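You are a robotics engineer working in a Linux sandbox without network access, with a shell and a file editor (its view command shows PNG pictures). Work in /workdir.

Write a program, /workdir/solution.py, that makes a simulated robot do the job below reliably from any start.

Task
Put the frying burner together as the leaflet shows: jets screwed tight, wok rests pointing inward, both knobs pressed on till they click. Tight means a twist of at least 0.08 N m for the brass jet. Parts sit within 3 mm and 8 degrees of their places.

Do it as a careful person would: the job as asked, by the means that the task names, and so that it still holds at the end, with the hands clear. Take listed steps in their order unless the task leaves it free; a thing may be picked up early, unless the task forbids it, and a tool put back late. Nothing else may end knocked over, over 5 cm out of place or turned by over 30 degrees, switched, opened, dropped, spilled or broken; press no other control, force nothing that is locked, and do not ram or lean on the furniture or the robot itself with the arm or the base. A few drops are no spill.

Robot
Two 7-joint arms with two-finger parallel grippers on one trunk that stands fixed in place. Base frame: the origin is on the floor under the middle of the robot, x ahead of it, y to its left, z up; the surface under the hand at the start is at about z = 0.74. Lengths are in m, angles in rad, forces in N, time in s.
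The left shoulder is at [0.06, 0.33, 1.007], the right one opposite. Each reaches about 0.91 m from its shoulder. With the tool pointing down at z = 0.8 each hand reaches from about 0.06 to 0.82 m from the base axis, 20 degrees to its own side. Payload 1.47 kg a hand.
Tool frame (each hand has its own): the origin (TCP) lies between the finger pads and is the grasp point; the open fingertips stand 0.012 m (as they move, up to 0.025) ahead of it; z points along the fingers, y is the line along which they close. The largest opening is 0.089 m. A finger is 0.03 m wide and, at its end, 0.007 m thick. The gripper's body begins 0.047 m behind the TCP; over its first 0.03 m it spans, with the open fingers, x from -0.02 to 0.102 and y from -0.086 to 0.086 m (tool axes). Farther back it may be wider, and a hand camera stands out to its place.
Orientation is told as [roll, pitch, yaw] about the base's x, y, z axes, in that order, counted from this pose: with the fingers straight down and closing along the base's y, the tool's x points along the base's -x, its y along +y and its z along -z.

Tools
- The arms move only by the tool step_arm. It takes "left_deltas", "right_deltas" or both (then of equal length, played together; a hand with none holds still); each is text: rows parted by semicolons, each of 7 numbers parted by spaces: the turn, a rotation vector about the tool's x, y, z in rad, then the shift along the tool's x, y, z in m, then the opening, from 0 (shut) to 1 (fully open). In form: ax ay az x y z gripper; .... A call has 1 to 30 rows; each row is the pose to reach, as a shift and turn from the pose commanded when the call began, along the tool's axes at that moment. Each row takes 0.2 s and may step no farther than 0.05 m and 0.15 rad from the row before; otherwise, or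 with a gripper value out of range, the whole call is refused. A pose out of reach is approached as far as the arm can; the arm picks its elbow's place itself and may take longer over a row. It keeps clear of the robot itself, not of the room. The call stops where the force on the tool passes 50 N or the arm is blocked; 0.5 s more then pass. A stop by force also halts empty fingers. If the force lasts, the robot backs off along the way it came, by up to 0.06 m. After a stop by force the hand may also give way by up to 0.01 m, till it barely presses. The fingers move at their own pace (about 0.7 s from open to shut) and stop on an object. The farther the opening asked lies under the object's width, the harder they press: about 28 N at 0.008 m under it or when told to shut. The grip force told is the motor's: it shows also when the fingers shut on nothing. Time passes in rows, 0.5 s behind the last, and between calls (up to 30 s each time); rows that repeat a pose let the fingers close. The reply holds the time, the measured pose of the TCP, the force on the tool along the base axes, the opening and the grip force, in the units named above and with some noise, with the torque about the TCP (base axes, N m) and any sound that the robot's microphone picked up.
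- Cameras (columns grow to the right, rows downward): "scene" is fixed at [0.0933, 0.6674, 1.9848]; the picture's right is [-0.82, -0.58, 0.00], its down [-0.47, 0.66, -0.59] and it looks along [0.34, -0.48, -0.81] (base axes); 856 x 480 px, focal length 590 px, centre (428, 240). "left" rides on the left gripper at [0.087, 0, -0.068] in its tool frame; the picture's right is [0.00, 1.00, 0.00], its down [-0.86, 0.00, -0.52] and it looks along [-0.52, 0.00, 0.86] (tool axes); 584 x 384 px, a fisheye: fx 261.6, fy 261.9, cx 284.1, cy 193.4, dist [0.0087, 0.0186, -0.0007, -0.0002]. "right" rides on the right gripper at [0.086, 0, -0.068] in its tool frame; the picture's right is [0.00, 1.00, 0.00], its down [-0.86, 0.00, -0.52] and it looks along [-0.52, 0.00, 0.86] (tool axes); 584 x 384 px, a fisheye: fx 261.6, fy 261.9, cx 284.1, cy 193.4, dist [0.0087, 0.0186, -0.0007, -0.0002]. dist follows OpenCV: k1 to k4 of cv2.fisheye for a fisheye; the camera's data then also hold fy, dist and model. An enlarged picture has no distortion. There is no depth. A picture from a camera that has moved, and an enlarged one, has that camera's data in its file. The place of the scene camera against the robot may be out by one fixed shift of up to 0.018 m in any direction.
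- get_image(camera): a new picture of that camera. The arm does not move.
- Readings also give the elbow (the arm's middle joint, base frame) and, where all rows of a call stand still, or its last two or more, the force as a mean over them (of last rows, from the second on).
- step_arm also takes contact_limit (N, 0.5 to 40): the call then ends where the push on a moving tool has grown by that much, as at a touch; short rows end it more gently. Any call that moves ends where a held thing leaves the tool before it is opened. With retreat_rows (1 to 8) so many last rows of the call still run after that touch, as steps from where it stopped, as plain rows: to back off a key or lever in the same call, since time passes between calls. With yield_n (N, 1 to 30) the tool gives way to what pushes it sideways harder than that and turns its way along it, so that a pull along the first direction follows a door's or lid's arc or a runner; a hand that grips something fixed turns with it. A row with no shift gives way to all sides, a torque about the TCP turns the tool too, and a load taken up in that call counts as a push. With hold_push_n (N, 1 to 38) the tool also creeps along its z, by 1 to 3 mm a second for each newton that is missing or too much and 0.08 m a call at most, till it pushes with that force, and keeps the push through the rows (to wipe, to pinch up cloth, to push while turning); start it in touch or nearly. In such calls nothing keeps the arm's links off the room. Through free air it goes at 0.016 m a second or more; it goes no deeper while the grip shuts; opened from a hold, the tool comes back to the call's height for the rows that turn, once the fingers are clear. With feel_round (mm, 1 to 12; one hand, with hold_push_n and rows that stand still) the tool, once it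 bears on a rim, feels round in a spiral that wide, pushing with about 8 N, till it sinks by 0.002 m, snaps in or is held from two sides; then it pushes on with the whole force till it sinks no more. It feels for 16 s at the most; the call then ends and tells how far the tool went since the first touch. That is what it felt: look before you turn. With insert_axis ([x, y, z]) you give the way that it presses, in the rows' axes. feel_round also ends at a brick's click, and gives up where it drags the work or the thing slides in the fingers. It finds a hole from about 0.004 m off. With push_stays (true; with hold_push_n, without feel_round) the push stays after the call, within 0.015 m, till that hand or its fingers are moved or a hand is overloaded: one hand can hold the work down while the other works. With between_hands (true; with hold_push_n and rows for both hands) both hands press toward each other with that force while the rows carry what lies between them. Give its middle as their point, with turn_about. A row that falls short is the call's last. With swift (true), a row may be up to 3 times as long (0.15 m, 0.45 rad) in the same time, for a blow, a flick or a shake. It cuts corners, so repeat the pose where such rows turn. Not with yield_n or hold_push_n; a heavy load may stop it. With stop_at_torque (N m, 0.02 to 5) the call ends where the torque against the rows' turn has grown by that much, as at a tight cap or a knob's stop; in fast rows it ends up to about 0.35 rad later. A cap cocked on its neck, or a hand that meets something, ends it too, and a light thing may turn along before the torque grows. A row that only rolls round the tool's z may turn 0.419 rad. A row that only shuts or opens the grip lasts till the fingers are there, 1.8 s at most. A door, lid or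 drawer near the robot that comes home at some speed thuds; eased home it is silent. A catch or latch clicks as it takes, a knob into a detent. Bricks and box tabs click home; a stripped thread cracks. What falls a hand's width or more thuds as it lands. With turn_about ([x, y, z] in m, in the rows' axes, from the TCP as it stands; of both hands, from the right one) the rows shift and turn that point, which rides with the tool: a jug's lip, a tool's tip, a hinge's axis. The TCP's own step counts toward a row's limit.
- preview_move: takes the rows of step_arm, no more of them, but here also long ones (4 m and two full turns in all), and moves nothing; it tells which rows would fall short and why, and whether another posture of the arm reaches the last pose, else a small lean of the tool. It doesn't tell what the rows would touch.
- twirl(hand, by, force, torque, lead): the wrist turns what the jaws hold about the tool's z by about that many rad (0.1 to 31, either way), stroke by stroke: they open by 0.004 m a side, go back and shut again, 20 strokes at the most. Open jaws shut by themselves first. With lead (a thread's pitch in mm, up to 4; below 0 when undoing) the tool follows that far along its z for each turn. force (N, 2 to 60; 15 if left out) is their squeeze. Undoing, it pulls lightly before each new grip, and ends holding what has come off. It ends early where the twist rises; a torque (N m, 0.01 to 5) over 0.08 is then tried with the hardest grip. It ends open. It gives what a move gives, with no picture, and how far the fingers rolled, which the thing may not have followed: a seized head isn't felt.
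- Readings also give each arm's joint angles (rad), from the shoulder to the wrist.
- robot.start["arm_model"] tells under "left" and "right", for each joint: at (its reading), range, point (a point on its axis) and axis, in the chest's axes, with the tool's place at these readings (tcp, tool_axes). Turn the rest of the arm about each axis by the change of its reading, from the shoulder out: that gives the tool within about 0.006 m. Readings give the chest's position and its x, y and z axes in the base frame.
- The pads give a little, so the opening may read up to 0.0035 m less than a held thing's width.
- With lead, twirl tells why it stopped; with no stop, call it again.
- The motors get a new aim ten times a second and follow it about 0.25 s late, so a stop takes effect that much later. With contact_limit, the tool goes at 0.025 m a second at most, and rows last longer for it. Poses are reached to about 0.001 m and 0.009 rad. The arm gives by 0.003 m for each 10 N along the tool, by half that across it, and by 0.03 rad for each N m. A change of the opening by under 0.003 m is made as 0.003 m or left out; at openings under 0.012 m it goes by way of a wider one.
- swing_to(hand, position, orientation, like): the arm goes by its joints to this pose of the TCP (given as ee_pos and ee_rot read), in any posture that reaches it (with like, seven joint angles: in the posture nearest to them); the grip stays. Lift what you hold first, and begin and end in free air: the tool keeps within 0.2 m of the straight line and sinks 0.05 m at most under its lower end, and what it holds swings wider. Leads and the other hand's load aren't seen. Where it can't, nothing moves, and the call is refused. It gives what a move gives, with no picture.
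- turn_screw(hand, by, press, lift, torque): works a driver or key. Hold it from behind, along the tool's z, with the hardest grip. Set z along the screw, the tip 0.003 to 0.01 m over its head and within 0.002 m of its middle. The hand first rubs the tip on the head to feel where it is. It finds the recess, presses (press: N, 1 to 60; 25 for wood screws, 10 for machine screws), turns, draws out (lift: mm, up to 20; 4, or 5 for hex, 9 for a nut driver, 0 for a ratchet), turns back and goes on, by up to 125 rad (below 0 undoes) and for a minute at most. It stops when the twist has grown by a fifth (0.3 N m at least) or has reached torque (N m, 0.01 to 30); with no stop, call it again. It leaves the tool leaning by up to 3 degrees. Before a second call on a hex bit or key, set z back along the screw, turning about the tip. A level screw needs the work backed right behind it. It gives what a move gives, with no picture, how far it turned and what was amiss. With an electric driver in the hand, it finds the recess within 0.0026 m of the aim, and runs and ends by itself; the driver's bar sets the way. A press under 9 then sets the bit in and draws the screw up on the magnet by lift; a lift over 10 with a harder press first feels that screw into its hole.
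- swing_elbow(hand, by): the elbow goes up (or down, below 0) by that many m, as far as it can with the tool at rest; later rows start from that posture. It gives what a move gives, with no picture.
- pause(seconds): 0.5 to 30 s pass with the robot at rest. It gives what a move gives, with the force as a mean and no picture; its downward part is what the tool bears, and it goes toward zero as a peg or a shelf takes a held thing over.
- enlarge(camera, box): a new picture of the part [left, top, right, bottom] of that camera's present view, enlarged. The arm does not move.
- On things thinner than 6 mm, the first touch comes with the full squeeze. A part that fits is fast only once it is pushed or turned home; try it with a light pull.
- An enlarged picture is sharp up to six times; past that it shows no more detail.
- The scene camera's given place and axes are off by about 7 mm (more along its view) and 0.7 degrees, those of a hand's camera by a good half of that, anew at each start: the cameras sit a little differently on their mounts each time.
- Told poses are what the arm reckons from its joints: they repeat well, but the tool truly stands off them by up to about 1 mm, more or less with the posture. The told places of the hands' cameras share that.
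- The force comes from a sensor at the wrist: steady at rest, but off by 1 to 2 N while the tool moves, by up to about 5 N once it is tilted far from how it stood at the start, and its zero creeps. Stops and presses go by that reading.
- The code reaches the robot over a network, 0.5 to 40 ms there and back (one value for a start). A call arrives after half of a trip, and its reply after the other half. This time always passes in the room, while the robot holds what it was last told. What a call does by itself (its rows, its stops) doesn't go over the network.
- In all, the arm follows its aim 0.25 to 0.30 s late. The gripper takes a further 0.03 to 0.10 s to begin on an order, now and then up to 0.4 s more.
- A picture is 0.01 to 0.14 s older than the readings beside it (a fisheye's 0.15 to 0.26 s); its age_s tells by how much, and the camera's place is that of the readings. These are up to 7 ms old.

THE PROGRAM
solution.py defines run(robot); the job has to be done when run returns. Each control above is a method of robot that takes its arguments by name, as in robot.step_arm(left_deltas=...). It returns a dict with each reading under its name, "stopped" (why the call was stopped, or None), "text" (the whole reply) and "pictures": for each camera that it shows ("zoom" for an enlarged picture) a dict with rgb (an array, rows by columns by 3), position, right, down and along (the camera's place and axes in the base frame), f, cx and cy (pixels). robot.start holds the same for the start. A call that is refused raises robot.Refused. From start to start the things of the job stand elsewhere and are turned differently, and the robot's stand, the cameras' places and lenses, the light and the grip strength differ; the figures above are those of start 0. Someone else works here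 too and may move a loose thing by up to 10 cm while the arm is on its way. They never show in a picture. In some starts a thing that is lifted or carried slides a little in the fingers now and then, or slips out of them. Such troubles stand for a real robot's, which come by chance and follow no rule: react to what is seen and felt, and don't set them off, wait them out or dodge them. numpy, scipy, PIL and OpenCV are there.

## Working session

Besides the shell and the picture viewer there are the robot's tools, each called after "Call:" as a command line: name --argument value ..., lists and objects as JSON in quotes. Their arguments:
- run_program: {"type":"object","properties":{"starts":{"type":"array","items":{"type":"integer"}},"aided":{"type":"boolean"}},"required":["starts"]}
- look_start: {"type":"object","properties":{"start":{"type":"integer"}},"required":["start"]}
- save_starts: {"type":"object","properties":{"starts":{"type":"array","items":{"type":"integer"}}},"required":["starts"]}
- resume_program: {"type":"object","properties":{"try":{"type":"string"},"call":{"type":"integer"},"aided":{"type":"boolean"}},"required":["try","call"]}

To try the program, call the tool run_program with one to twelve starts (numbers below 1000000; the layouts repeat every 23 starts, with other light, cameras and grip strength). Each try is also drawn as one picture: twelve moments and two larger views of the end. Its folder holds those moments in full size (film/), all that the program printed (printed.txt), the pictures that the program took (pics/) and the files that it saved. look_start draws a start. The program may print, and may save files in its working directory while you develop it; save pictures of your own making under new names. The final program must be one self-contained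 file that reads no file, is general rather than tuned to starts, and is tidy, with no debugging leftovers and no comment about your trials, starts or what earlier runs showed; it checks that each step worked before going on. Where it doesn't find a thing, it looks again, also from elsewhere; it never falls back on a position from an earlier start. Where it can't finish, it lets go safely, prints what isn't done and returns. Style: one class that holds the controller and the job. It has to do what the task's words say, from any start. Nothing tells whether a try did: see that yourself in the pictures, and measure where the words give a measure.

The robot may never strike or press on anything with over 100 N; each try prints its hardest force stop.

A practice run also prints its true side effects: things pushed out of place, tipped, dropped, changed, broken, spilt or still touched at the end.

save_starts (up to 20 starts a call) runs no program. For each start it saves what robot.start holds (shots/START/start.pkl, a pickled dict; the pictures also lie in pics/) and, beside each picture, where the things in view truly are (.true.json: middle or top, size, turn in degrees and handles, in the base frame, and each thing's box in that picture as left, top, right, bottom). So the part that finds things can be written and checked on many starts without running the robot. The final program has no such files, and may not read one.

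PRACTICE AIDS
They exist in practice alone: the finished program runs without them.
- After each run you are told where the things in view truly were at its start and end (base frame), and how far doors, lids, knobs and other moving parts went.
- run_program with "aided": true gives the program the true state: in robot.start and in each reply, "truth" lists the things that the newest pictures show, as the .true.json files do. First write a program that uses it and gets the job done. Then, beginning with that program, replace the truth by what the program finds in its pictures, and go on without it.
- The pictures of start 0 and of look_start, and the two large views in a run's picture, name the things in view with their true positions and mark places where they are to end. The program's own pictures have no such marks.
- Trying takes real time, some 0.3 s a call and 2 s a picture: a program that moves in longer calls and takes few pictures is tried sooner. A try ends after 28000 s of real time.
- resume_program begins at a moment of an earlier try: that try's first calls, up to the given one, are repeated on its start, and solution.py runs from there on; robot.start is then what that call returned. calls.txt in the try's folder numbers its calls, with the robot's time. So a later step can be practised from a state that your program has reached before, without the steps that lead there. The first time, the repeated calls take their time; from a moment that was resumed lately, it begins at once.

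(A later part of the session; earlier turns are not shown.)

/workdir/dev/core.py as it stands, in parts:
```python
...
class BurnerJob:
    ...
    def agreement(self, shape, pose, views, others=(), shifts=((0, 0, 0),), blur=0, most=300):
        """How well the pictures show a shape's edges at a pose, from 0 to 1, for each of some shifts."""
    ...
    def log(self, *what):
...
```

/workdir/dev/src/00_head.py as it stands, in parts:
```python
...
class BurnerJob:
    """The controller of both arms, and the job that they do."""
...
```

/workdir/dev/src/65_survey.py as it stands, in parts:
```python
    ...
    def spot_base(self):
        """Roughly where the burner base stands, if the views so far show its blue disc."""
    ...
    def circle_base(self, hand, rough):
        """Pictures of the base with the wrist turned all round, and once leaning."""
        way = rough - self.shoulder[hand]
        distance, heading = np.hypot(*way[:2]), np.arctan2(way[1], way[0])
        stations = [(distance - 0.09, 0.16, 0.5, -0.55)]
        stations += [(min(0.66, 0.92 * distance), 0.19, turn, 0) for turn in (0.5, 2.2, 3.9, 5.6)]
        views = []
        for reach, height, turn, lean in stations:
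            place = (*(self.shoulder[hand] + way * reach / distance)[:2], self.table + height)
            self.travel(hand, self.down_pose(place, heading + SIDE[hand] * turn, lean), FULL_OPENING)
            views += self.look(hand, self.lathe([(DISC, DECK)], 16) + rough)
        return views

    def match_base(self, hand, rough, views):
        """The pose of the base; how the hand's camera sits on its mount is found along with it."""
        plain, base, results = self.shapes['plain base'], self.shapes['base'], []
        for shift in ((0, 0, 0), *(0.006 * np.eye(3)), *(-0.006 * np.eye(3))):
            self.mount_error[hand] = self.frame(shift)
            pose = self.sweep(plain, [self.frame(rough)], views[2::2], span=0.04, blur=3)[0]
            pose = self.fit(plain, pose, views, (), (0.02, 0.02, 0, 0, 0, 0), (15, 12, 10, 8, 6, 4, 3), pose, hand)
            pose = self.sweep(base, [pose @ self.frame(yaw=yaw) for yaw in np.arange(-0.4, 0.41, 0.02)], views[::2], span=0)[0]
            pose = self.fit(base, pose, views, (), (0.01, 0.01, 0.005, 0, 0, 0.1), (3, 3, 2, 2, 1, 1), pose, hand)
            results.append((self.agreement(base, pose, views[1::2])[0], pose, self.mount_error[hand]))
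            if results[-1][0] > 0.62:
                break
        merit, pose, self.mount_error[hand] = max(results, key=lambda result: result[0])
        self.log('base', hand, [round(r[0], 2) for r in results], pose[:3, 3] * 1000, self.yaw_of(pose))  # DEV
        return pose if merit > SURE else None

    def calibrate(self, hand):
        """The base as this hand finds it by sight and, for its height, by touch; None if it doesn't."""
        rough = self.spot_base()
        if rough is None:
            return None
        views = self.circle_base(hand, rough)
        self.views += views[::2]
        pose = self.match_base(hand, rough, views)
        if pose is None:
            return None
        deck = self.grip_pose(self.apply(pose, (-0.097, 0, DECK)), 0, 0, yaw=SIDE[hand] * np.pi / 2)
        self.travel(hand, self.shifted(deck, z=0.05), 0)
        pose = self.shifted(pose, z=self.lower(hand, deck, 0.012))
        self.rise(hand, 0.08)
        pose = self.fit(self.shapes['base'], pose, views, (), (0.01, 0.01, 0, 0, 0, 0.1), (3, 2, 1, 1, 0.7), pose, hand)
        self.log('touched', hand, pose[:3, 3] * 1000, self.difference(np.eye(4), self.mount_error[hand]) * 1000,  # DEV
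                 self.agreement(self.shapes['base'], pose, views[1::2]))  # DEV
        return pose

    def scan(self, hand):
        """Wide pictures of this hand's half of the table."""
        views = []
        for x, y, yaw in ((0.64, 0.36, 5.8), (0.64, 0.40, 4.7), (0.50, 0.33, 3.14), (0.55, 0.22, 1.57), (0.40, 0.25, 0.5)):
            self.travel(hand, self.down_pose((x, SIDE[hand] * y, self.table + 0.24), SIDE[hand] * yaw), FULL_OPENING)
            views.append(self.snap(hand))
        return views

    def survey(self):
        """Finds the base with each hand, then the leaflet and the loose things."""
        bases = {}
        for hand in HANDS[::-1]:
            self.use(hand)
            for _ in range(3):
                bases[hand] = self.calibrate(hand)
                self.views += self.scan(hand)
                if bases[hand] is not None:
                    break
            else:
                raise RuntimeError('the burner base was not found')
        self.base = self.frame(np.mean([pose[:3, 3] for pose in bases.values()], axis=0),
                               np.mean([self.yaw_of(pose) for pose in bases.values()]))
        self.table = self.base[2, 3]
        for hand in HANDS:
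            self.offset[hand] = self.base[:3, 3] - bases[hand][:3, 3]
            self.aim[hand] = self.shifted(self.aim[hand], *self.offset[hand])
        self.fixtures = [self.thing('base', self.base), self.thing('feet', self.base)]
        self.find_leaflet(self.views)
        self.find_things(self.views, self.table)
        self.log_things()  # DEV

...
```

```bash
        """Forgets the loose things that the views show to be gone, and looks for all that is missing."""
        for thing in [thing for thing in self.things if thing.host is None]:
            near = self.best_views(views, thing.pose[:3, 3], self.around(thing), 4)
            if len(near) > 1 and np.linalg.norm(near[0].told[:3, 3] - thing.pose[:3, 3]) < 0.42:
                if self.measure(thing, near, span=0.004) < max(LIKELY, 0.6 * min(thing.merit, 0.6)):
                    self.forget(thing)
        for level in (0, DECK):
            if any(self.lacking(kind) for kind in THINGS):
                self.find_things(views, self.table + level)
        self.log_things()  # DEV

    def search(self, kind, place=None):
        """Looks for missing parts of a kind: round the place where one was lost, then all over the table."""
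        if place is not None:
            hand = min(HANDS, key=lambda hand: abs(place[1] - self.shoulder[hand][1]) - 0.15 * (hand == self.active))
            relief, views = self.relief(), []
            self.use(hand)
            for turn in (0.9, 2.4, 3.9, 5.4):
                heading = np.arctan2(*(place - self.shoulder[hand])[1::-1])
                pose = self.vantage(hand, relief, place, heading + SIDE[hand] * turn)
                if pose is not None:
                    self.travel(hand, pose, FULL_OPENING)
                    views.append(self.snap(hand))
            self.review(views) if views else None
        if self.lacking(kind):
            views = []
            for hand in sorted(HANDS, key=lambda hand: hand != self.active):
                self.use(hand)
                views += self.scan(hand) + self.circle_base(hand, self.base[:3, 3])[::2]
            self.review(views)
EOF
cat > src/70_handle.py <<'EOF'

    # ------------------------------------------------------------------ handling a part

    def forget(self, thing):
        self.things = [other for other in self.things if other is not thing]

    def relocate(self, thing, pose):
        """Gives a thing a new pose; what is fitted to it goes along."""
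        change, thing.pose = pose @ np.linalg.inv(thing.pose), pose
        for other in self.things:
            if other.host is thing:
                self.relocate(other, change @ other.pose)

    def measure(self, thing, views, span=0.0, slack=(0.003, 0.003, 0, 0, 0, 0.1), axes=None):
        """Corrects a thing's pose if the views show it near there; tells how well they do."""
        shape, pose, others = thing.shape, thing.pose, self.around(thing)
        if span:
            turns = np.arange(6) * np.pi / 18 if thing.kind == 'jet' and pose[2, 2] > UPRIGHT else [0]
            wide = [view for view in views if view.fisheye is not None]
            pose = self.sweep(shape, [pose @ self.frame(yaw=turn) for turn in turns], wide, others, span, MM)[0]
        pose = self.fit(shape, pose, views, others, slack, (2, 1.5, 1, 0.7), axes)
        merit = self.agreement(shape, pose, views, others)[0]
        self.log_fit(thing, pose, views, merit)  # DEV
        if merit > LIKELY:
            self.relocate(thing, pose)
        return merit

    def lose(self, part, why):
        """Gives up a part's pose: it has to be looked for."""
        self.forget(part)
        self.lost = self.middle(part)
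        raise RuntimeError(f'the {part.kind} {why}')

    def follow(self, part, before, pose):
        """A tool pose that was meant for a part's earlier pose, moved along with the part."""
        if THINGS[part.kind][1] == 24 and abs(before[2, 2]) > UPRIGHT:
            return self.shifted(pose, *(part.pose - before)[:3, 3])
        return part.pose @ np.linalg.inv(before) @ pose

    def take(self, plan):
        """Grips a part as planned, after a look from close by; tells whether the plan still held."""
        hand, part, width, before = plan.hand, plan.part, plan.grip.width, plan.part.pose
        clearance = self.corners(part)[:, 2].max() - self.apply(plan.take, self.hull(width, plan.take_gap)[0])[:, 2].min()
        if not self.travel(hand, self.shifted(plan.take, z=clearance + 0.02), width + 2 * plan.take_gap):
            raise RuntimeError(f'the hand did not get to the {part.kind}')
        views = self.look(hand, self.corners(part))
        if self.measure(part, views, span=0.008) < LIKELY:
            self.lose(part, 'is not where it was')
        for other in self.things:
            if other is not part and other.host is None and np.linalg.norm(self.middle(other) - self.middle(part)) < 0.09:
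                self.measure(other, views[:1], span=0.003, slack=(0.002, 0.002, 0, 0, 0, 0.03))
        grip = self.follow(part, before, plan.take)
        if np.isinf(self.crowding(self.relief(), self.shifted(grip, z=MM)[None], width, plan.take_gap - 0.7 * MM)[0]):
            return False
        self.move(hand, self.shifted(grip, z=clearance + 0.003), stride=0.01, contact_limit=5)
        short, before = self.lower(hand, grip), part.pose
        merit = self.measure(part, [self.snap(hand)], span=0.003)
        if short > 0.0025 or merit < LIKELY or np.linalg.norm((part.pose - before)[:3, 3]) > 0.003:
            self.rise(hand, clearance + 0.02)
            self.lose(part, 'is not between the fingers')
        self.held_width = self.set_fingers(hand, 0)
        self.log('gripped', part.kind, self.held_width, self.now[hand + '_finger_force'], short * 1000)  # DEV
        if self.held_width < 0.002 or abs(self.held_width - width) > 0.004 and not plan.grip.makeshift:
            self.set_fingers(hand, width + 2 * plan.take_gap)
            self.rise(hand, clearance + 0.02)
            self.lose(part, 'was not gripped')
        part.pose = self.shifted(part.pose, *(self.tool(hand) - grip)[:3, 3] @ np.outer(grip[:3, 1], grip[:3, 1]))
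        self.measure(part, self.look(hand, self.corners(part)), slack=(0.0015, 0.0015, 0, 0, 0, 0.05))
        self.held, self.in_hand = part, np.linalg.inv(self.tool(hand)) @ part.pose
        plan.leave = plan.leave @ np.linalg.inv(plan.grip.pose)
        return True

    def gauge(self, hand, views):
        """Measures how the held part sits in the fingers now."""
        tool = self.tool(hand)
        axes = tool @ self.frame((0, 0, 0.018))
        merit = self.measure(self.held, views, slack=(0.0015, 0.0005, 0.001, 0.01, 0.03, 0.03), axes=axes)
        self.in_hand = np.linalg.inv(tool) @ self.held.pose
        return merit

    def release(self, hand, gap):
        """Lets go of the held part and lifts the hand clear of it."""
        part, self.held = self.held, None
        self.set_fingers(hand, self.held_width + 2 * gap)
        tips = self.apply(self.tool(hand), self.hull(self.held_width, gap)[0])[:, 2].min()
        self.rise(hand, self.corners(part)[:, 2].max() - tips + 0.02)

    def tool_for(self, goal, near):
        """The tool's pose that brings the held part into a goal pose, or into the like of it that
        takes the least turn from a given tool pose."""
        goals = self.alike(self.held.kind, goal)
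        if THINGS[self.held.kind][1] == 24:
            goals = np.array([goal @ self.frame(yaw=turn) for turn in np.radians(np.arange(360))])
        tools = goals @ np.linalg.inv(self.in_hand)
        return tools[np.argmax((tools[:, :3, :3] * near[:3, :3]).sum((1, 2)))]

    def put_down(self, plan):
        """Moves the held part to the plan's place on the table, sliding it there if that is planned."""
        hand, part = plan.hand, self.held
        if plan.slide:
            goal = self.shifted(self.aim[hand], *(plan.leave - plan.take)[:3, 3])
            self.move(hand, goal, stride=0.004, contact_limit=18)
        else:
            goal = self.tool_for(plan.leave @ np.linalg.inv(plan.grip.pose), plan.leave)
            if not self.travel(hand, self.shifted(goal, z=0.015)):
                raise RuntimeError(f'the {part.kind} did not get to a free place')
            self.lower(hand, goal, 0.006)
        self.release(hand, plan.leave_gap)
        self.forget(part)
        views = self.look(hand, self.corners(part))
        found = self.recognise(part.kind, np.r_[self.middle(part)[:2], self.table], views[:1], True)
        self.log('put down', part.kind, found.merit, found.pose[:3, 3] * 1000, found.pose[2, 2])  # DEV
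        if found.merit < LIKELY:
            self.lose(part, 'did not stay where it was put')
        self.things.append(found)

    def insert(self, plan, seat):
        """Carries the held part over its seat, lines it up by sight and lowers it in."""
        hand, part, down = plan.hand, self.held, (0, 0, -1)
        if not self.travel(hand, self.shifted(self.tool_for(self.seat_pose(seat), plan.leave), z=HOVER)):
            raise RuntimeError(f'the {part.kind} did not get to its seat')
        for _ in range(3):
            views = self.look(hand, np.vstack([self.corners(part), self.apply(self.seat_pose(seat), part.shape.corners)]))
            if self.gauge(hand, views) < LIKELY:
                raise RuntimeError(f'the {part.kind} has shifted in the fingers')
            self.measure_host(seat, views)
            goal = self.tool_for(self.seat_pose(seat), plan.leave)
            self.move(hand, self.shifted(goal, z=seat.depth + 0.004), stride=0.005, settle=1, contact_limit=5)
            short = self.lower(hand, goal, 0.002)
            self.log('lowered', part.kind, short * 1000, (self.tool(hand) - goal)[:2, 3] * 1000)  # DEV
            if short > seat.proud + 0.002:
                axis = np.round(self.tool(hand)[:3, :3].T @ down, 4).tolist()
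                self.play(hand, [self.aim[hand]] * 3, hold_push_n=8, feel_round=3, insert_axis=axis)
                short = self.tool(hand)[2, 3] - goal[2, 3]
                self.log('felt', part.kind, short * 1000, (self.tool(hand) - goal)[:2, 3] * 1000)  # DEV
            if short < seat.proud + 0.002:
                return self.release(hand, plan.leave_gap)
            self.rise(hand, HOVER - short)
        raise RuntimeError(f'the {part.kind} does not go into its seat')

    def set_aside(self):
        """Puts the held part down on a free place as it is held, and lets go."""
        hand, part, relief = self.active, self.held, self.relief()
        as_held = self.shifted(part.pose, *-self.middle(part)[:2], -self.lowest(part))
        for spot in self.free_spots(part):
            tools = np.array([self.frame(spot, yaw) @ as_held for yaw in np.arange(24) * np.pi / 12]) @ np.linalg.inv(self.in_hand)
            costs = self.crowding(relief, self.shifted(tools, z=0.005), self.held_width, 0.005) + self.strain(hand, relief, tools)
            if np.isfinite(costs.min()) and self.travel(hand, self.shifted(tools[costs.argmin()], z=0.03)):
                break
        self.lower(hand, self.aim[hand], self.lowest(part) - self.table + 0.01)
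        self.release(hand, 0.005)
EOF
sed -i '/plan.leave = plan.leave @ np.linalg.inv(plan.grip.pose)/d' src/70_handle.py
cat > src/75_fasten.py <<'EOF'

    # ------------------------------------------------------------------ screwing and pressing

    def stroke_plans(self, jet):
        """Ways to turn a jet on its stud, the longest stroke first: a hand and its poses along the stroke."""
        relief, plans = self.relief(jet), []
        turns = np.array([self.frame(jet.pose[:3, 3], -k * STROKE_STEP) for k in range(int(4 * np.pi / STROKE_STEP))])
        for hand, lean in product(HANDS, np.arange(-0.5, 0.51, 0.1)):
            poses = turns @ self.grip_pose((0, 0, 0.0215), 0.016, 0.0045 - 0.004 * abs(lean), lean)
            free = np.isfinite(self.crowding(relief, poses, 0.016, 0.0005) + self.strain(hand, relief, poses))
            run = max(np.split(poses, np.flatnonzero(~free)), key=len)[1:]
            if len(run) > 5:
                merit = len(run) * STROKE_STEP - 4 * abs(lean) + 0.7 * (hand == self.active)
                plans.append(Record(hand=hand, poses=run, lean=lean, merit=merit))
        return sorted(plans, key=lambda plan: -plan.merit)

    def twist(self, hand):
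        """The torque on the tool about the vertical, at rest."""
        return self.call('pause', seconds=0.5)[hand + '_wrist_torque'][2]

    def screw(self, jet, seat):
        """Turns a jet down its stud stroke by stroke, till it resists with the twist wanted."""
        for plan in self.stroke_plans(jet)[:8]:
            self.use(plan.hand)
            if self.reaches(plan.hand, self.shifted(plan.poses[0], z=HOVER), *plan.poses[::6], plan.poses[-1]):
                break
        else:
            raise RuntimeError('no hand can turn the jet')
        hand, opening, before = plan.hand, 0.0205, jet.pose
        if not self.travel(hand, self.shifted(plan.poses[0], z=HOVER), opening + 0.003):
            raise RuntimeError('the hand did not get to the jet')
        views = self.look(hand, self.corners(seat.host))
        self.measure_host(seat, views)
        shift = np.r_[(self.seat_pose(seat) - before)[:2, 3], self.seat_pose(seat)[2, 3] - before[2, 3]]
        stroke = self.shifted(plan.poses, *shift)
        swift = abs(plan.lean) < 0.05
        stroke = np.concatenate([stroke[:-1:3], stroke[-1:]]) if swift else stroke
        angles = np.r_[0, np.cumsum([np.linalg.norm(self.difference(a, b)[3:]) for a, b in zip(stroke, stroke[1:])])]
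        self.log('strokes', hand, plan.lean, angles[-1])  # DEV
        height, turned = seat.proud, 0.0
        if self.lower(hand, self.shifted(stroke[0], z=height)) > 0.003:
            raise RuntimeError('the fingers do not get round the jet')
        while turned < 32:
            idle = self.twist(hand)
            if abs(self.set_fingers(hand, 0) - 0.016) > 0.004:
                self.set_fingers(hand, opening)
                self.rise(hand)
                self.lose(jet, 'is not on its stud')
            drops = np.minimum(angles * PITCH / (2 * np.pi) + 0.0005, height + 0.0005)
            poses = [self.shifted(pose, z=height - drop) for pose, drop in zip(stroke, drops)]
            self.play(hand, poses[1:], swift=swift, stop_at_torque=0.8 * TIGHT)
            reached = np.argmax((stroke[:, :3, :3] * self.tool(hand)[:3, :3]).sum((1, 2)))
            twist = self.twist(hand) - idle
            self.log('stroke', angles[reached], twist, self.now[hand + '_contact_force'], self.held_width)  # DEV
            turned, height = turned + angles[reached], max(height - drops[reached] + 0.0005, 0)
            self.set_fingers(hand, opening)
            if twist > 0.8 * TIGHT:
                self.rise(hand)
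                self.log('tight', turned, twist)  # DEV
                return
            back = [self.shifted(pose, z=height) for pose in stroke[reached::-1]]
            self.play(hand, back + back[-1:], swift=swift)
        self.rise(hand)
        raise RuntimeError('the jet does not get tight')

    def press(self, knob, seat):
        """Presses a knob down its stem with the shut fingers, till it clicks."""
        relief, top = self.relief(knob), self.apply(self.seat_pose(seat), (0, 0, 0.032))
        poses = np.array([self.grip_pose(top, 0, 0, yaw=yaw) for yaw in np.arange(24) * np.pi / 12])
        costs = {hand: self.crowding(relief, poses, 0, 0.002) + self.strain(hand, relief, poses) + (hand != self.active)
                 for hand in HANDS}
        hand = min(HANDS, key=lambda hand: costs[hand].min())
        goal = poses[costs[hand].argmin()]
        self.use(hand)
        if not self.travel(hand, self.shifted(goal, z=0.02), 0):
            raise RuntimeError(f'the hand did not get to the {knob.kind}')
        short, clicked = self.lower(hand, goal), False
        self.log('knob top', short * 1000)  # DEV
        for force in (30, 38) if short < seat.proud + 0.003 else ():
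            self.play(hand, [self.aim[hand]] * 6, hold_push_n=force)
            clicked = 'heard' in self.now['text']
            self.log('pressed', (self.tool(hand) - goal)[:3, 3] * 1000, clicked)  # DEV
            if clicked:
                break
        self.rise(hand)
        if not clicked:
            raise RuntimeError(f'the {knob.kind} does not click')
EOF
cat > src/80_job.py <<'EOF'

    # ------------------------------------------------------------------ the job

    def leaflet_steps(self):
        """The seats in the leaflet's order.  Each has a pose on the base or on the head, the depth
        to which its part goes over or into it, and how far the part stands proud till it is fastened."""
        def seat(kind, on, pose, depth, proud=0.0):
            return Record(kind=kind, on=on, pose=pose, depth=depth, proud=proud, host=None, part=None, done=False)

        deck = self.frame((0, 0, DECK))
        seats = [seat('seal', 'base', deck, 0.0215), seat('head', 'base', deck @ self.frame((0, 0, 0.008), np.pi / 6), 0.0135)]
        seats += [seat('jet', 'head', self.frame(yaw=k * np.pi / 3) @ self.frame((STUD_CIRCLE, 0, 0.014)), 0.012, 0.0033)
                  for k in (0, 5, 1, 4, 2, 3)]
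        seats += [seat('spreader', 'head', self.frame((0, 0, 0.036)), 0.016), seat('shield', 'base', deck, 0.012)]
        seats += [seat('rest', 'base', self.frame(yaw=k * np.pi / 4) @ self.frame((SOCKET_CIRCLE, 0, DECK), np.pi), 0.012)
                  for k in (1, 7, 3, 5)]
        return seats + [seat(kind, 'base', self.frame((*at, 0.036)), 0.018, 0.0018) for kind, at in STEMS.items()]

    @staticmethod
    def seat_pose(seat):
        return seat.host.pose @ seat.pose

    def measure_host(self, seat, views):
        """Measures the base or the head anew, as this hand sees it from here."""
        if seat.on == 'head':
            return self.measure(seat.host, views, slack=(0.001, 0.001, 0, 0, 0, 0.03))
        return self.measure(seat.host, views, slack=(0.001, 0.001, 0, 0, 0, 0.002), axes=self.frame(self.seat_pose(seat)[:3, 3]))

    def check_seated(self, seat, proud):
        """Makes sure by a look that a part sits in its seat, at most this much too high."""
        part, hand = seat.part, self.active
        views = self.look(hand, self.corners(part))
        self.measure_host(seat, views)
        merit = self.measure(part, views, 0.002 * (part.kind == 'jet'), (0.0007, 0.0007, 0.004, 0.03, 0.03, 0.1), part.pose)
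        error = (part.pose - self.seat_pose(seat))[:3, 3]
        self.log('seated', part.kind, merit, error * 1000, np.degrees(np.arccos(min(part.pose[2, 2], 1))))  # DEV
        if merit < LIKELY:
            self.lose(part, 'is not in its seat')
        if np.hypot(*error[:2]) > 0.0025 or error[2] > proud + 0.002 or part.pose[2, 2] < np.cos(0.09):
            part.host = None
            raise RuntimeError(f'the {part.kind} does not sit right')

    def bring(self, seat):
        """Makes one move that takes a loose part into a seat or nearer to that."""
        goals = self.alike(seat.kind, self.seat_pose(seat))
        loose = [thing for thing in self.things if thing.kind == seat.kind and thing.host is None]
        if self.lost is not None or not loose:
            place, self.lost = self.lost, None
            return self.search(seat.kind, place)
        if len(loose) > 1:
            loose.sort(key=lambda part: self.prospect(part, part.pose, goals) + 20 * (part.pose[2, 2] < UPRIGHT))
        for part in loose:
            for plan in self.next_moves(part, goals)[:10]:
                self.use(plan.hand)
                hovers = [self.shifted(pose, z=HOVER) for pose in (plan.take, plan.leave)]
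                if self.reaches(plan.hand, hovers[0], plan.take, *hovers, plan.leave):
                    self.log_plan(plan)  # DEV
                    if not self.take(plan):
                        return
                    if plan.relay or plan.slide:
                        return self.put_down(plan)
                    self.insert(plan, seat)
                    part.pose, part.host = self.shifted(self.seat_pose(seat), z=seat.proud), seat.host
                    seat.part = part
                    return
        raise RuntimeError(f'no way was found to grip the {seat.kind}')

    def recover(self):
        """After a setback: empties the hand."""
        part, hand = self.held, self.active
        if part and self.now[hand + '_width'] > 0.5 * self.held_width:
            self.set_aside()
        if part:
            self.held, self.lost = None, self.middle(part)
            self.forget(part)

    def fill(self, seat):
        """Fits and fastens one part; tells whether that was done."""
        seat.host = next(thing for thing in self.fixtures + self.things if thing.kind == seat.on)
        for _ in range(14):
            try:
                self.recover()
                if seat.part is None:
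                    self.bring(seat)
                    continue
                self.check_seated(seat, seat.proud)
                if seat.proud:
                    (self.screw if seat.kind == 'jet' else self.press)(seat.part, seat)
                    seat.part.pose = self.seat_pose(seat)
                    self.check_seated(seat, 0)
                return True
            except (RuntimeError, self.robot.Refused) as setback:
                print(f'Setback: {setback}.')
                self.log('SETBACK', setback)  # DEV
                if seat.part and (seat.part.host is None or all(thing is not seat.part for thing in self.things)):
                    seat.part = None
        return False

    def run(self):
        seats = self.leaflet_steps()
        try:
            self.survey()
            for seat in seats:
                self.log('==== seat', seat.kind)  # DEV
                seat.done = self.fill(seat)
                if not seat.done:
                    break
        except (RuntimeError, self.robot.Refused) as trouble:
            print(f'Stopped: {trouble}.')
        self.recover()
        if self.active:
            self.park(self.active)
        undone = [seat.kind for seat in seats if not seat.done]
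        print('Not done: ' + ', '.join(undone) + '.' if undone else 'The burner is put together.')
EOF
cat > src/90_dev.py <<'EOF'

    # ---- development only
    NAMES = {'jet': 'brass jet', 'rest': 'wok rest', 'seal': 'fibre seal', 'head': 'burner head', 'spreader': 'flame spreader',
             'shield': 'wind shield', 'red knob': 'red valve knob', 'black knob': 'black valve knob'}
    calls, fits, logfile, keep = 0, 0, None, True

    def log(self, *what):
        import time
        if BurnerJob.logfile is None:
            BurnerJob.logfile, BurnerJob.t0 = open('log.txt', 'w'), time.time()
        def f(v):
            if isinstance(v, (float, np.floating)):
                return f'{v:.4g}'
            if isinstance(v, np.ndarray):
                return '[' + ' '.join(f'{x:.1f}' if abs(v).max() > 1 else f'{x:.2f}' for x in v.ravel()) + ']'
            return str(v)
        print(f"{self.now['t']:6.1f}", *map(f, what), file=self.logfile, flush=True)

    def log_call(self, control, arguments, reply):
        if control in ('step_arm',):
            h = 'left' if 'left_deltas' in arguments else 'right'
            extra = [l for l in reply['text'].split('\n') if not l.startswith(('left_', 'right_', 't:', 'chest', 'truth'))]
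            opts = {k: v for k, v in arguments.items() if 'deltas' not in k}
            self.log('   .', h[0], arguments[h + '_deltas'].count(';') + 1, opts or '', np.array(reply[h + '_ee_pos']) * 1000,
                     'F', reply[h + '_contact_force'], 'Tz', reply[h + '_wrist_torque'][2], 'w', reply[h + '_width'],
                     'el', reply[h + '_elbow'][2], ' | '.join(extra).replace("; the commanded pose now lies on the row's line, as far along as the tool got", '')
                     .replace('the force on the tool changed by as much as was asked', 'TOUCH')[:400])

    def true_error(self, kind, pose):
        shape = self.shapes[kind]
        c = self.apply(pose, (shape.corners.min(0) + shape.corners.max(0)) / 2)
        m = [x for x in self.now.get('truth') or [] if x['name'] == self.NAMES.get(kind)]
        if not m:
            return ''
        x = min(m, key=lambda x: np.linalg.norm(c - x['centre']))
        return 'true-est ' + ' '.join(f'{v:.0f}' for v in (x['centre'] - c) * 1000) + f" tilt {x.get('tilt')}"

    def log_fit(self, thing, pose, views, merit):
        BurnerJob.fits += 1
        d = np.r_[(pose - thing.pose)[:3, 3] * 1000, np.degrees(Rotation.from_matrix(pose[:3, :3] @ thing.pose[:3, :3].T).as_rotvec())]
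        self.log(f'  fit{self.fits:03d}', thing.kind + '*' * (thing is self.held), f'{merit:.2f}', 'moved', ' '.join(f'{v:.1f}' for v in d), self.true_error(thing.kind, pose))
        if self.keep:
            import os
            os.makedirs('fits', exist_ok=True)
            v = views[-1]
            im = np.uint8(255 * (v.rgb[:, :, ::-1] / 255.) ** 0.7).copy()
            for u in self.project(v, self.apply(pose, self.outline(v, thing.shape, pose, self.around(thing))[0])):
                cv2.circle(im, (int(u[0] * 16), int(u[1] * 16)), 12, (0, 255, 0), -1, cv2.LINE_AA, 4)
            cv2.imwrite(f'fits/{self.fits:03d}.jpg', im)

    def log_things(self):
        self.log('things', len(self.things), '; '.join(f"{t.kind} {t.merit:.2f} {t.pose[0, 3]:.3f} {t.pose[1, 3]:.3f} {t.pose[2, 3]:.3f}" + ('' if t.pose[2, 2] > .98 else ' LYING')
                                                        for t in self.things if t.host is None))

    def log_plan(self, plan):
        tilt = lambda p: round(np.degrees(np.arccos(min(1, -p[2, 2]))))
        self.log('plan', plan.part.kind, plan.hand, 'relay' * plan.relay + 'slide' * plan.slide, 'makeshift' * plan.grip.makeshift, plan.cost, 'tilts', tilt(plan.take), tilt(plan.leave),
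                 'w', plan.grip.width, 'gaps', plan.take_gap, plan.leave_gap, plan.take[:3, 3] * 1000, plan.leave[:3, 3] * 1000)
EOF
cat > src/99_run.py <<'EOF'


def run(robot):
    BurnerJob(robot).run()
EOF
python3 - <<'EOF'
p='/workdir/dev/src/00_head.py'; s=open(p).read()
s=s.replace("        self.held_width = 0.0\n","        self.held_width = 0.0\n        self.lost = None        # where a part went missing\n")
s=s.replace("TIGHT = ","STROKE_STEP = 0.12\nTIGHT = ")
open(p,'w').write(s)
EOF
cat > build.sh <<'EOF'
#!/bin/bash
# usage: dev/build.sh [final | experiment.py]  -> solution.py ; always refreshes dev/core.py
cd /workdir; cat dev/src/*.py > dev/core.py; cp dev/core.py solution.py
if [ "$1" = final ]; then cat $(ls dev/src/*.py | grep -v 90_dev) | grep -v '# DEV$' > solution.py
elif [ -n "$1" ]; then cat "$@" >> solution.py; fi
python3 -m py_compile solution.py && wc -l solution.py
EOF
./build.sh; python3 -m pyflakes core.py 2>/dev/null
cat > t_cal.py <<'EOF'
from off import *
import time
np.set_printoptions(linewidth=200,suppress=True)
BurnerJob.log=lambda s,*a: print(*[x.round(2) if isinstance(x,np.ndarray) else x for x in a],end=' | ')
for i in map(int,sys.argv[1:]):
    j,d=job(i); allv=j.views; j.views=allv[:2]; r=j.spot_base(); print(i,(r*1000).round() if r is not None else None,end=' ')
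    for h in ('right','left'):
        F=[v for v in allv[2:] if v.hand==h][:5]; V=[x for p in zip(F,d['cal'][h]) for x in p]
        j.match_base(h,r,V)
    print()
EOF
export OMP_NUM_THREADS=1; (timeout 550 python3 t_cal.py 0 1 2 3 4 5 > /tmp/a.txt 2>&1 & timeout 550 python3 t_cal.py 6 7 8 9 10 11 > /tmp/b.txt 2>&1; wait; cat /tmp/a.txt /tmp/b.txt | sed 's/np.float64//g')
```

```text
1502 solution.py
blue 0.9812639 | 0 [660. -20. 740.] base right [(0.8)] [665.66 -20.89 739.27] -0.010436829823761679 | base left [(0.75)] [665.74 -20.01 740.39] -0.0006749192163834933 | 
blue 0.9882502 | 1 [656. -20. 740.] base right [(0.77)] [665.44 -20.36 738.09] 0.0030103779696560654 | base left [(0.72)] [665.23 -19.76 740.72] 0.0050621250479401915 | 
blue 0.893617 | 2 [700.  28. 740.] base right [(0.76)] [714.73  30.77 739.18] 0.0011220102932504028 | base left [(0.78)] [715.07  31.38 741.63] 0.008761792190027214 | 
blue 0.98189896 | 3 [652. -20. 740.] base right [(0.76)] [664.82 -18.78 738.32] -0.0038593957996238336 | base left [(0.73)] [665.44 -19.01 740.14] -0.004416914121901119 | 
blue 0.99269605 | 4 [660. -68. 740.] base right [(0.82)] [666.64 -68.9  740.71] 0.0023010669060081574 | base left [(0.78)] [666.31 -68.83 740.82] 0.0009558143887464733 | 
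blue 0.9952366 | 5 [ 656. -116.  740.] base right [(0.79)] [ 664.94 -119.04  738.72] 0.005500911113714413 | base left [(0.8)] [ 665.96 -119.69  740.4 ] 0.001068817556040282 | 
blue 0.8609082 | 6 [652. -16. 740.] base right [(0.77)] [665.72 -19.4  737.55] 0.005533598611529038 | base left [(0.81)] [665.4  -18.54 740.89] 0.005003410230314918 | 
blue 0.9946014 | 7 [648.  84. 740.] base right [(0.79)] [663.91  81.17 739.03] 0.005547913573759473 | base left [(0.74)] [664.33  80.6  740.56] 0.012535174058614386 | 
blue 0.98856777 | 8 [652. -16. 740.] base right [(0.77)] [665.58 -21.31 738.98] -7.479432058886877e-05 | base left [(0.76)] [666.01 -18.74 742.42] 0.019767804379877567 | 
blue 0.8189901 | 9 [648. -28. 740.] base right [(0.74)] [663.05 -17.51 736.96] 0.019970754322581462 | base left [(0.78)] [664.94 -21.05 740.63] -0.00014041938728311722 | 
blue 0.92886627 | 10 [656. -16. 740.] base right [(0.78)] [665.49 -19.16 738.58] 0.0008726619374401979 | base left [(0.82)] [664.77 -19.32 740.17] -0.0015971379324226137 | 
blue 0.87837404 | 11 [652.  28. 740.] base right [(0.8)] [664.16  31.57 740.08] 0.0013738517308197167 | base left [(0.75)] [664.46  29.92 741.14] 0.0024615289266578058 | 
```

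```bash
cd /workdir/dev && python3 - <<'EOF'
p='src/65_survey.py'; s=open(p).read()
s=s.replace("""        plain, base, results = self.shapes['plain base'], self.shapes['base'], []
""","""        plain, base, results = self.shapes['plain base'], self.shapes['base'], []
        wide, close = views[-8::2], views[-9::2]
""")
s=s.replace("views[2::2], span=0.04","wide, span=0.04").replace("0.02)], views[::2], span=0)","0.02)], wide, span=0)").replace("results.append((self.agreement(base, pose, views[1::2])[0]","results.append((self.agreement(base, pose, close)[0]")
s=s.replace("""        rough = self.spot_base()
        if rough is None:
            return None
        views = self.circle_base(hand, rough)
        self.views += views[::2]
        pose =""","""        views = self.scan(hand)
        self.views += views
        rough = self.spot_base()
        if rough is None:
            return None
        views = views + self.circle_base(hand, rough)
        self.views += views[-10::2]
        pose =""")
s=s.replace("self.agreement(self.shapes['base'], pose, views[1::2]))  # DEV","self.agreement(self.shapes['base'], pose, views[-9::2]))  # DEV")
s=s.replace("""                self.views += self.scan(hand)
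                if bases""","""                if bases""")
s=s.replace("((0.64, 0.36, 5.8), (0.64, 0.40, 4.7), (0.50, 0.33, 3.14), (0.55, 0.22, 1.57), (0.40, 0.25, 0.5))","((0.40, 0.25, 0.5), (0.55, 0.22, 1.57), (0.50, 0.33, 3.14), (0.64, 0.40, 4.7), (0.64, 0.36, 5.8))")
s=s.replace("""        stations = [(distance - 0.09, 0.16, 0.5, -0.55)]
        stations += [(min(0.66, 0.92 * distance), 0.19, turn, 0) for turn in (0.5, 2.2, 3.9, 5.6)]
""","""        stations = [(min(0.66, 0.92 * distance), 0.19, turn, 0) for turn in (5.6, 3.9, 2.2, 0.5)]
        stations += [(distance - 0.09, 0.16, 0.5, -0.55)]
""")
s=s.replace("wide, close = views[-8::2], views[-9::2]","wide, close = views[-10::2], views[-9::2]")
open(p,'w').write(s)
s=open('t_cal.py').read()
s=s.replace("V=[x for p in zip(F,d['cal'][h]) for x in p]","V=[v for v in allv[2:] if v.hand==h][5:]+[x for p in zip(F,d['cal'][h]) for x in p]")
open('t_cal.py','w').write(s)
EOF
./build.sh; export OMP_NUM_THREADS=1; (timeout 550 python3 t_cal.py 0 7 2  > /tmp/a.txt 2>&1 & timeout 550 python3 t_cal.py 8 9 6 > /tmp/b.txt 2>&1; wait; cat /tmp/a.txt /tmp/b.txt | sed 's/np.float64//g')
```

```text
1504 solution.py
blue 0.9812639 | 0 [660. -20. 740.] base right [(0.8)] [665.44 -20.48 738.9 ] -0.0017795277433641306 | base left [(0.76)] [665.75 -19.97 740.35] -9.97025068999195e-05 | 
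blue 0.9946014 | 7 [648.  84. 740.] base right [(0.79)] [664.02  80.94 739.04] 0.0019450180290116175 | base left [(0.72)] [664.07  79.94 739.72] 0.0011787858097838323 | 
blue 0.893617 | 2 [700.  28. 740.] base right [(0.76)] [714.72  30.75 738.96] 0.0014150191550668326 | base left [(0.78)] [714.93  30.96 741.24] 0.0018290495361176383 | 
blue 0.98856777 | 8 [652. -16. 740.] base right [(0.77)] [665.57 -21.34 738.72] -7.91645924654155e-06 | base left [(0.74)] [665.43 -19.88 741.21] 0.0010878976803388222 | 
blue 0.8189901 | 9 [648. -28. 740.] base right [(0.72)] [663.56 -18.48 737.63] 0.0036875029053953855 | base left [(0.78)] [664.94 -21.07 740.55] -0.00046756271753437494 | 
blue 0.8609082 | 6 [652. -16. 740.] base right [(0.77)] [665.85 -19.73 737.71] -0.0004976314948077323 | base left [(0.81)] [665.27 -18.78 740.6 ] 0.0003953933426760329 | 
```

```bash
cd /workdir/dev && cat > exp1.py <<'EOF'


_steps = BurnerJob.leaflet_steps
BurnerJob.leaflet_steps = lambda self: [s for k, s in enumerate(_steps(self)) if k in (0, 1, 2, 7, 8, 9, 10, 14)]
EOF
cd .. && dev/build.sh dev/exp1.py
```

```text
1508 solution.py
```

Call:
run_program --starts '[4]' --aided true

```text
start 4: the program ran to its end; ended at 230 s after 304 calls; force stops 0; side effects: none; picture: runs/011_start4/film.png
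truly, at the start (base frame, m): fibre seal middle [0.332, -0.124, 0.744], turned -113.0 degrees; burner head middle [0.7, 0.11, 0.766], turned 49.0 degrees; flame spreader middle [0.365, 0.003, 0.755], turned 29.0 degrees; wind shield middle [0.673, 0.309, 0.76], turned 152.0 degrees; wok rest middle [0.666, -0.521, 0.781], turned 87.0 degrees; wok rest middle [0.555, -0.474, 0.781], turned -148.0 degrees; wok rest middle [0.427, -0.327, 0.781], turned 84.0 degrees; wok rest middle [0.679, -0.306, 0.781], turned 27.0 degrees; brass jet middle [0.69, -0.399, 0.755], turned -65.0 degrees; brass jet middle [0.754, -0.425, 0.755], turned -177.0 degrees; brass jet middle [0.643, -0.245, 0.755], turned 157.0 degrees; brass jet middle [0.51, 0.016, 0.755], turned 149.0 degrees; brass jet middle [0.377, -0.336, 0.755], turned -60.0 degrees; brass jet middle [0.702, -0.256, 0.755], turned -80.0 degrees; red valve knob middle [0.635, -0.399, 0.756], turned 131.0 degrees; black valve knob middle [0.504, 0.155, 0.756], turned -16.0 degrees
truly, at the end (base frame, m): burner head middle [0.666, -0.07, 0.824], turned 30.0 degrees; flame spreader middle [0.365, 0.003, 0.755], turned 29.0 degrees; wind shield middle [0.673, 0.309, 0.76], turned 152.0 degrees; wok rest middle [0.666, -0.521, 0.781], turned 87.0 degrees; wok rest middle [0.555, -0.474, 0.781], turned -148.0 degrees; wok rest middle [0.427, -0.327, 0.781], turned 84.0 degrees; wok rest middle [0.679, -0.306, 0.781], turned 27.0 degrees; brass jet middle [0.69, -0.399, 0.755], turned -65.0 degrees; brass jet middle [0.7, -0.05, 0.831], turned -143.0 degrees; brass jet middle [0.643, -0.245, 0.755], turned 157.0 degrees; brass jet middle [0.51, 0.016, 0.755], turned 149.0 degrees; brass jet middle [0.377, -0.336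, 0.755], turned -60.0 degrees; brass jet middle [0.702, -0.256, 0.755], turned -80.0 degrees; red valve knob middle [0.635, -0.399, 0.756], turned 131.0 degrees; black valve knob middle [0.504, 0.155, 0.756], turned -16.0 degrees; jet rack middle [0.53, -0.325, 0.748], turned -90.0 degrees
Setback: no hand can turn the jet.
Setback: no hand can turn the jet.
Setback: no hand can turn the jet.
Setback: no hand can turn the jet.
Setback: no hand can turn the jet.
Setback: no hand can turn the jet.
Setback: no hand can turn the jet.
Setback: no hand can turn the jet.
Setback: no hand can turn the jet.
Setback: no hand can turn the jet.
Setback: no hand can turn the jet.
Setback: no hand can turn the jet.
Setback: no hand can turn the jet.
Not done: jet, jet, spreader, shield, rest, red knob.
```

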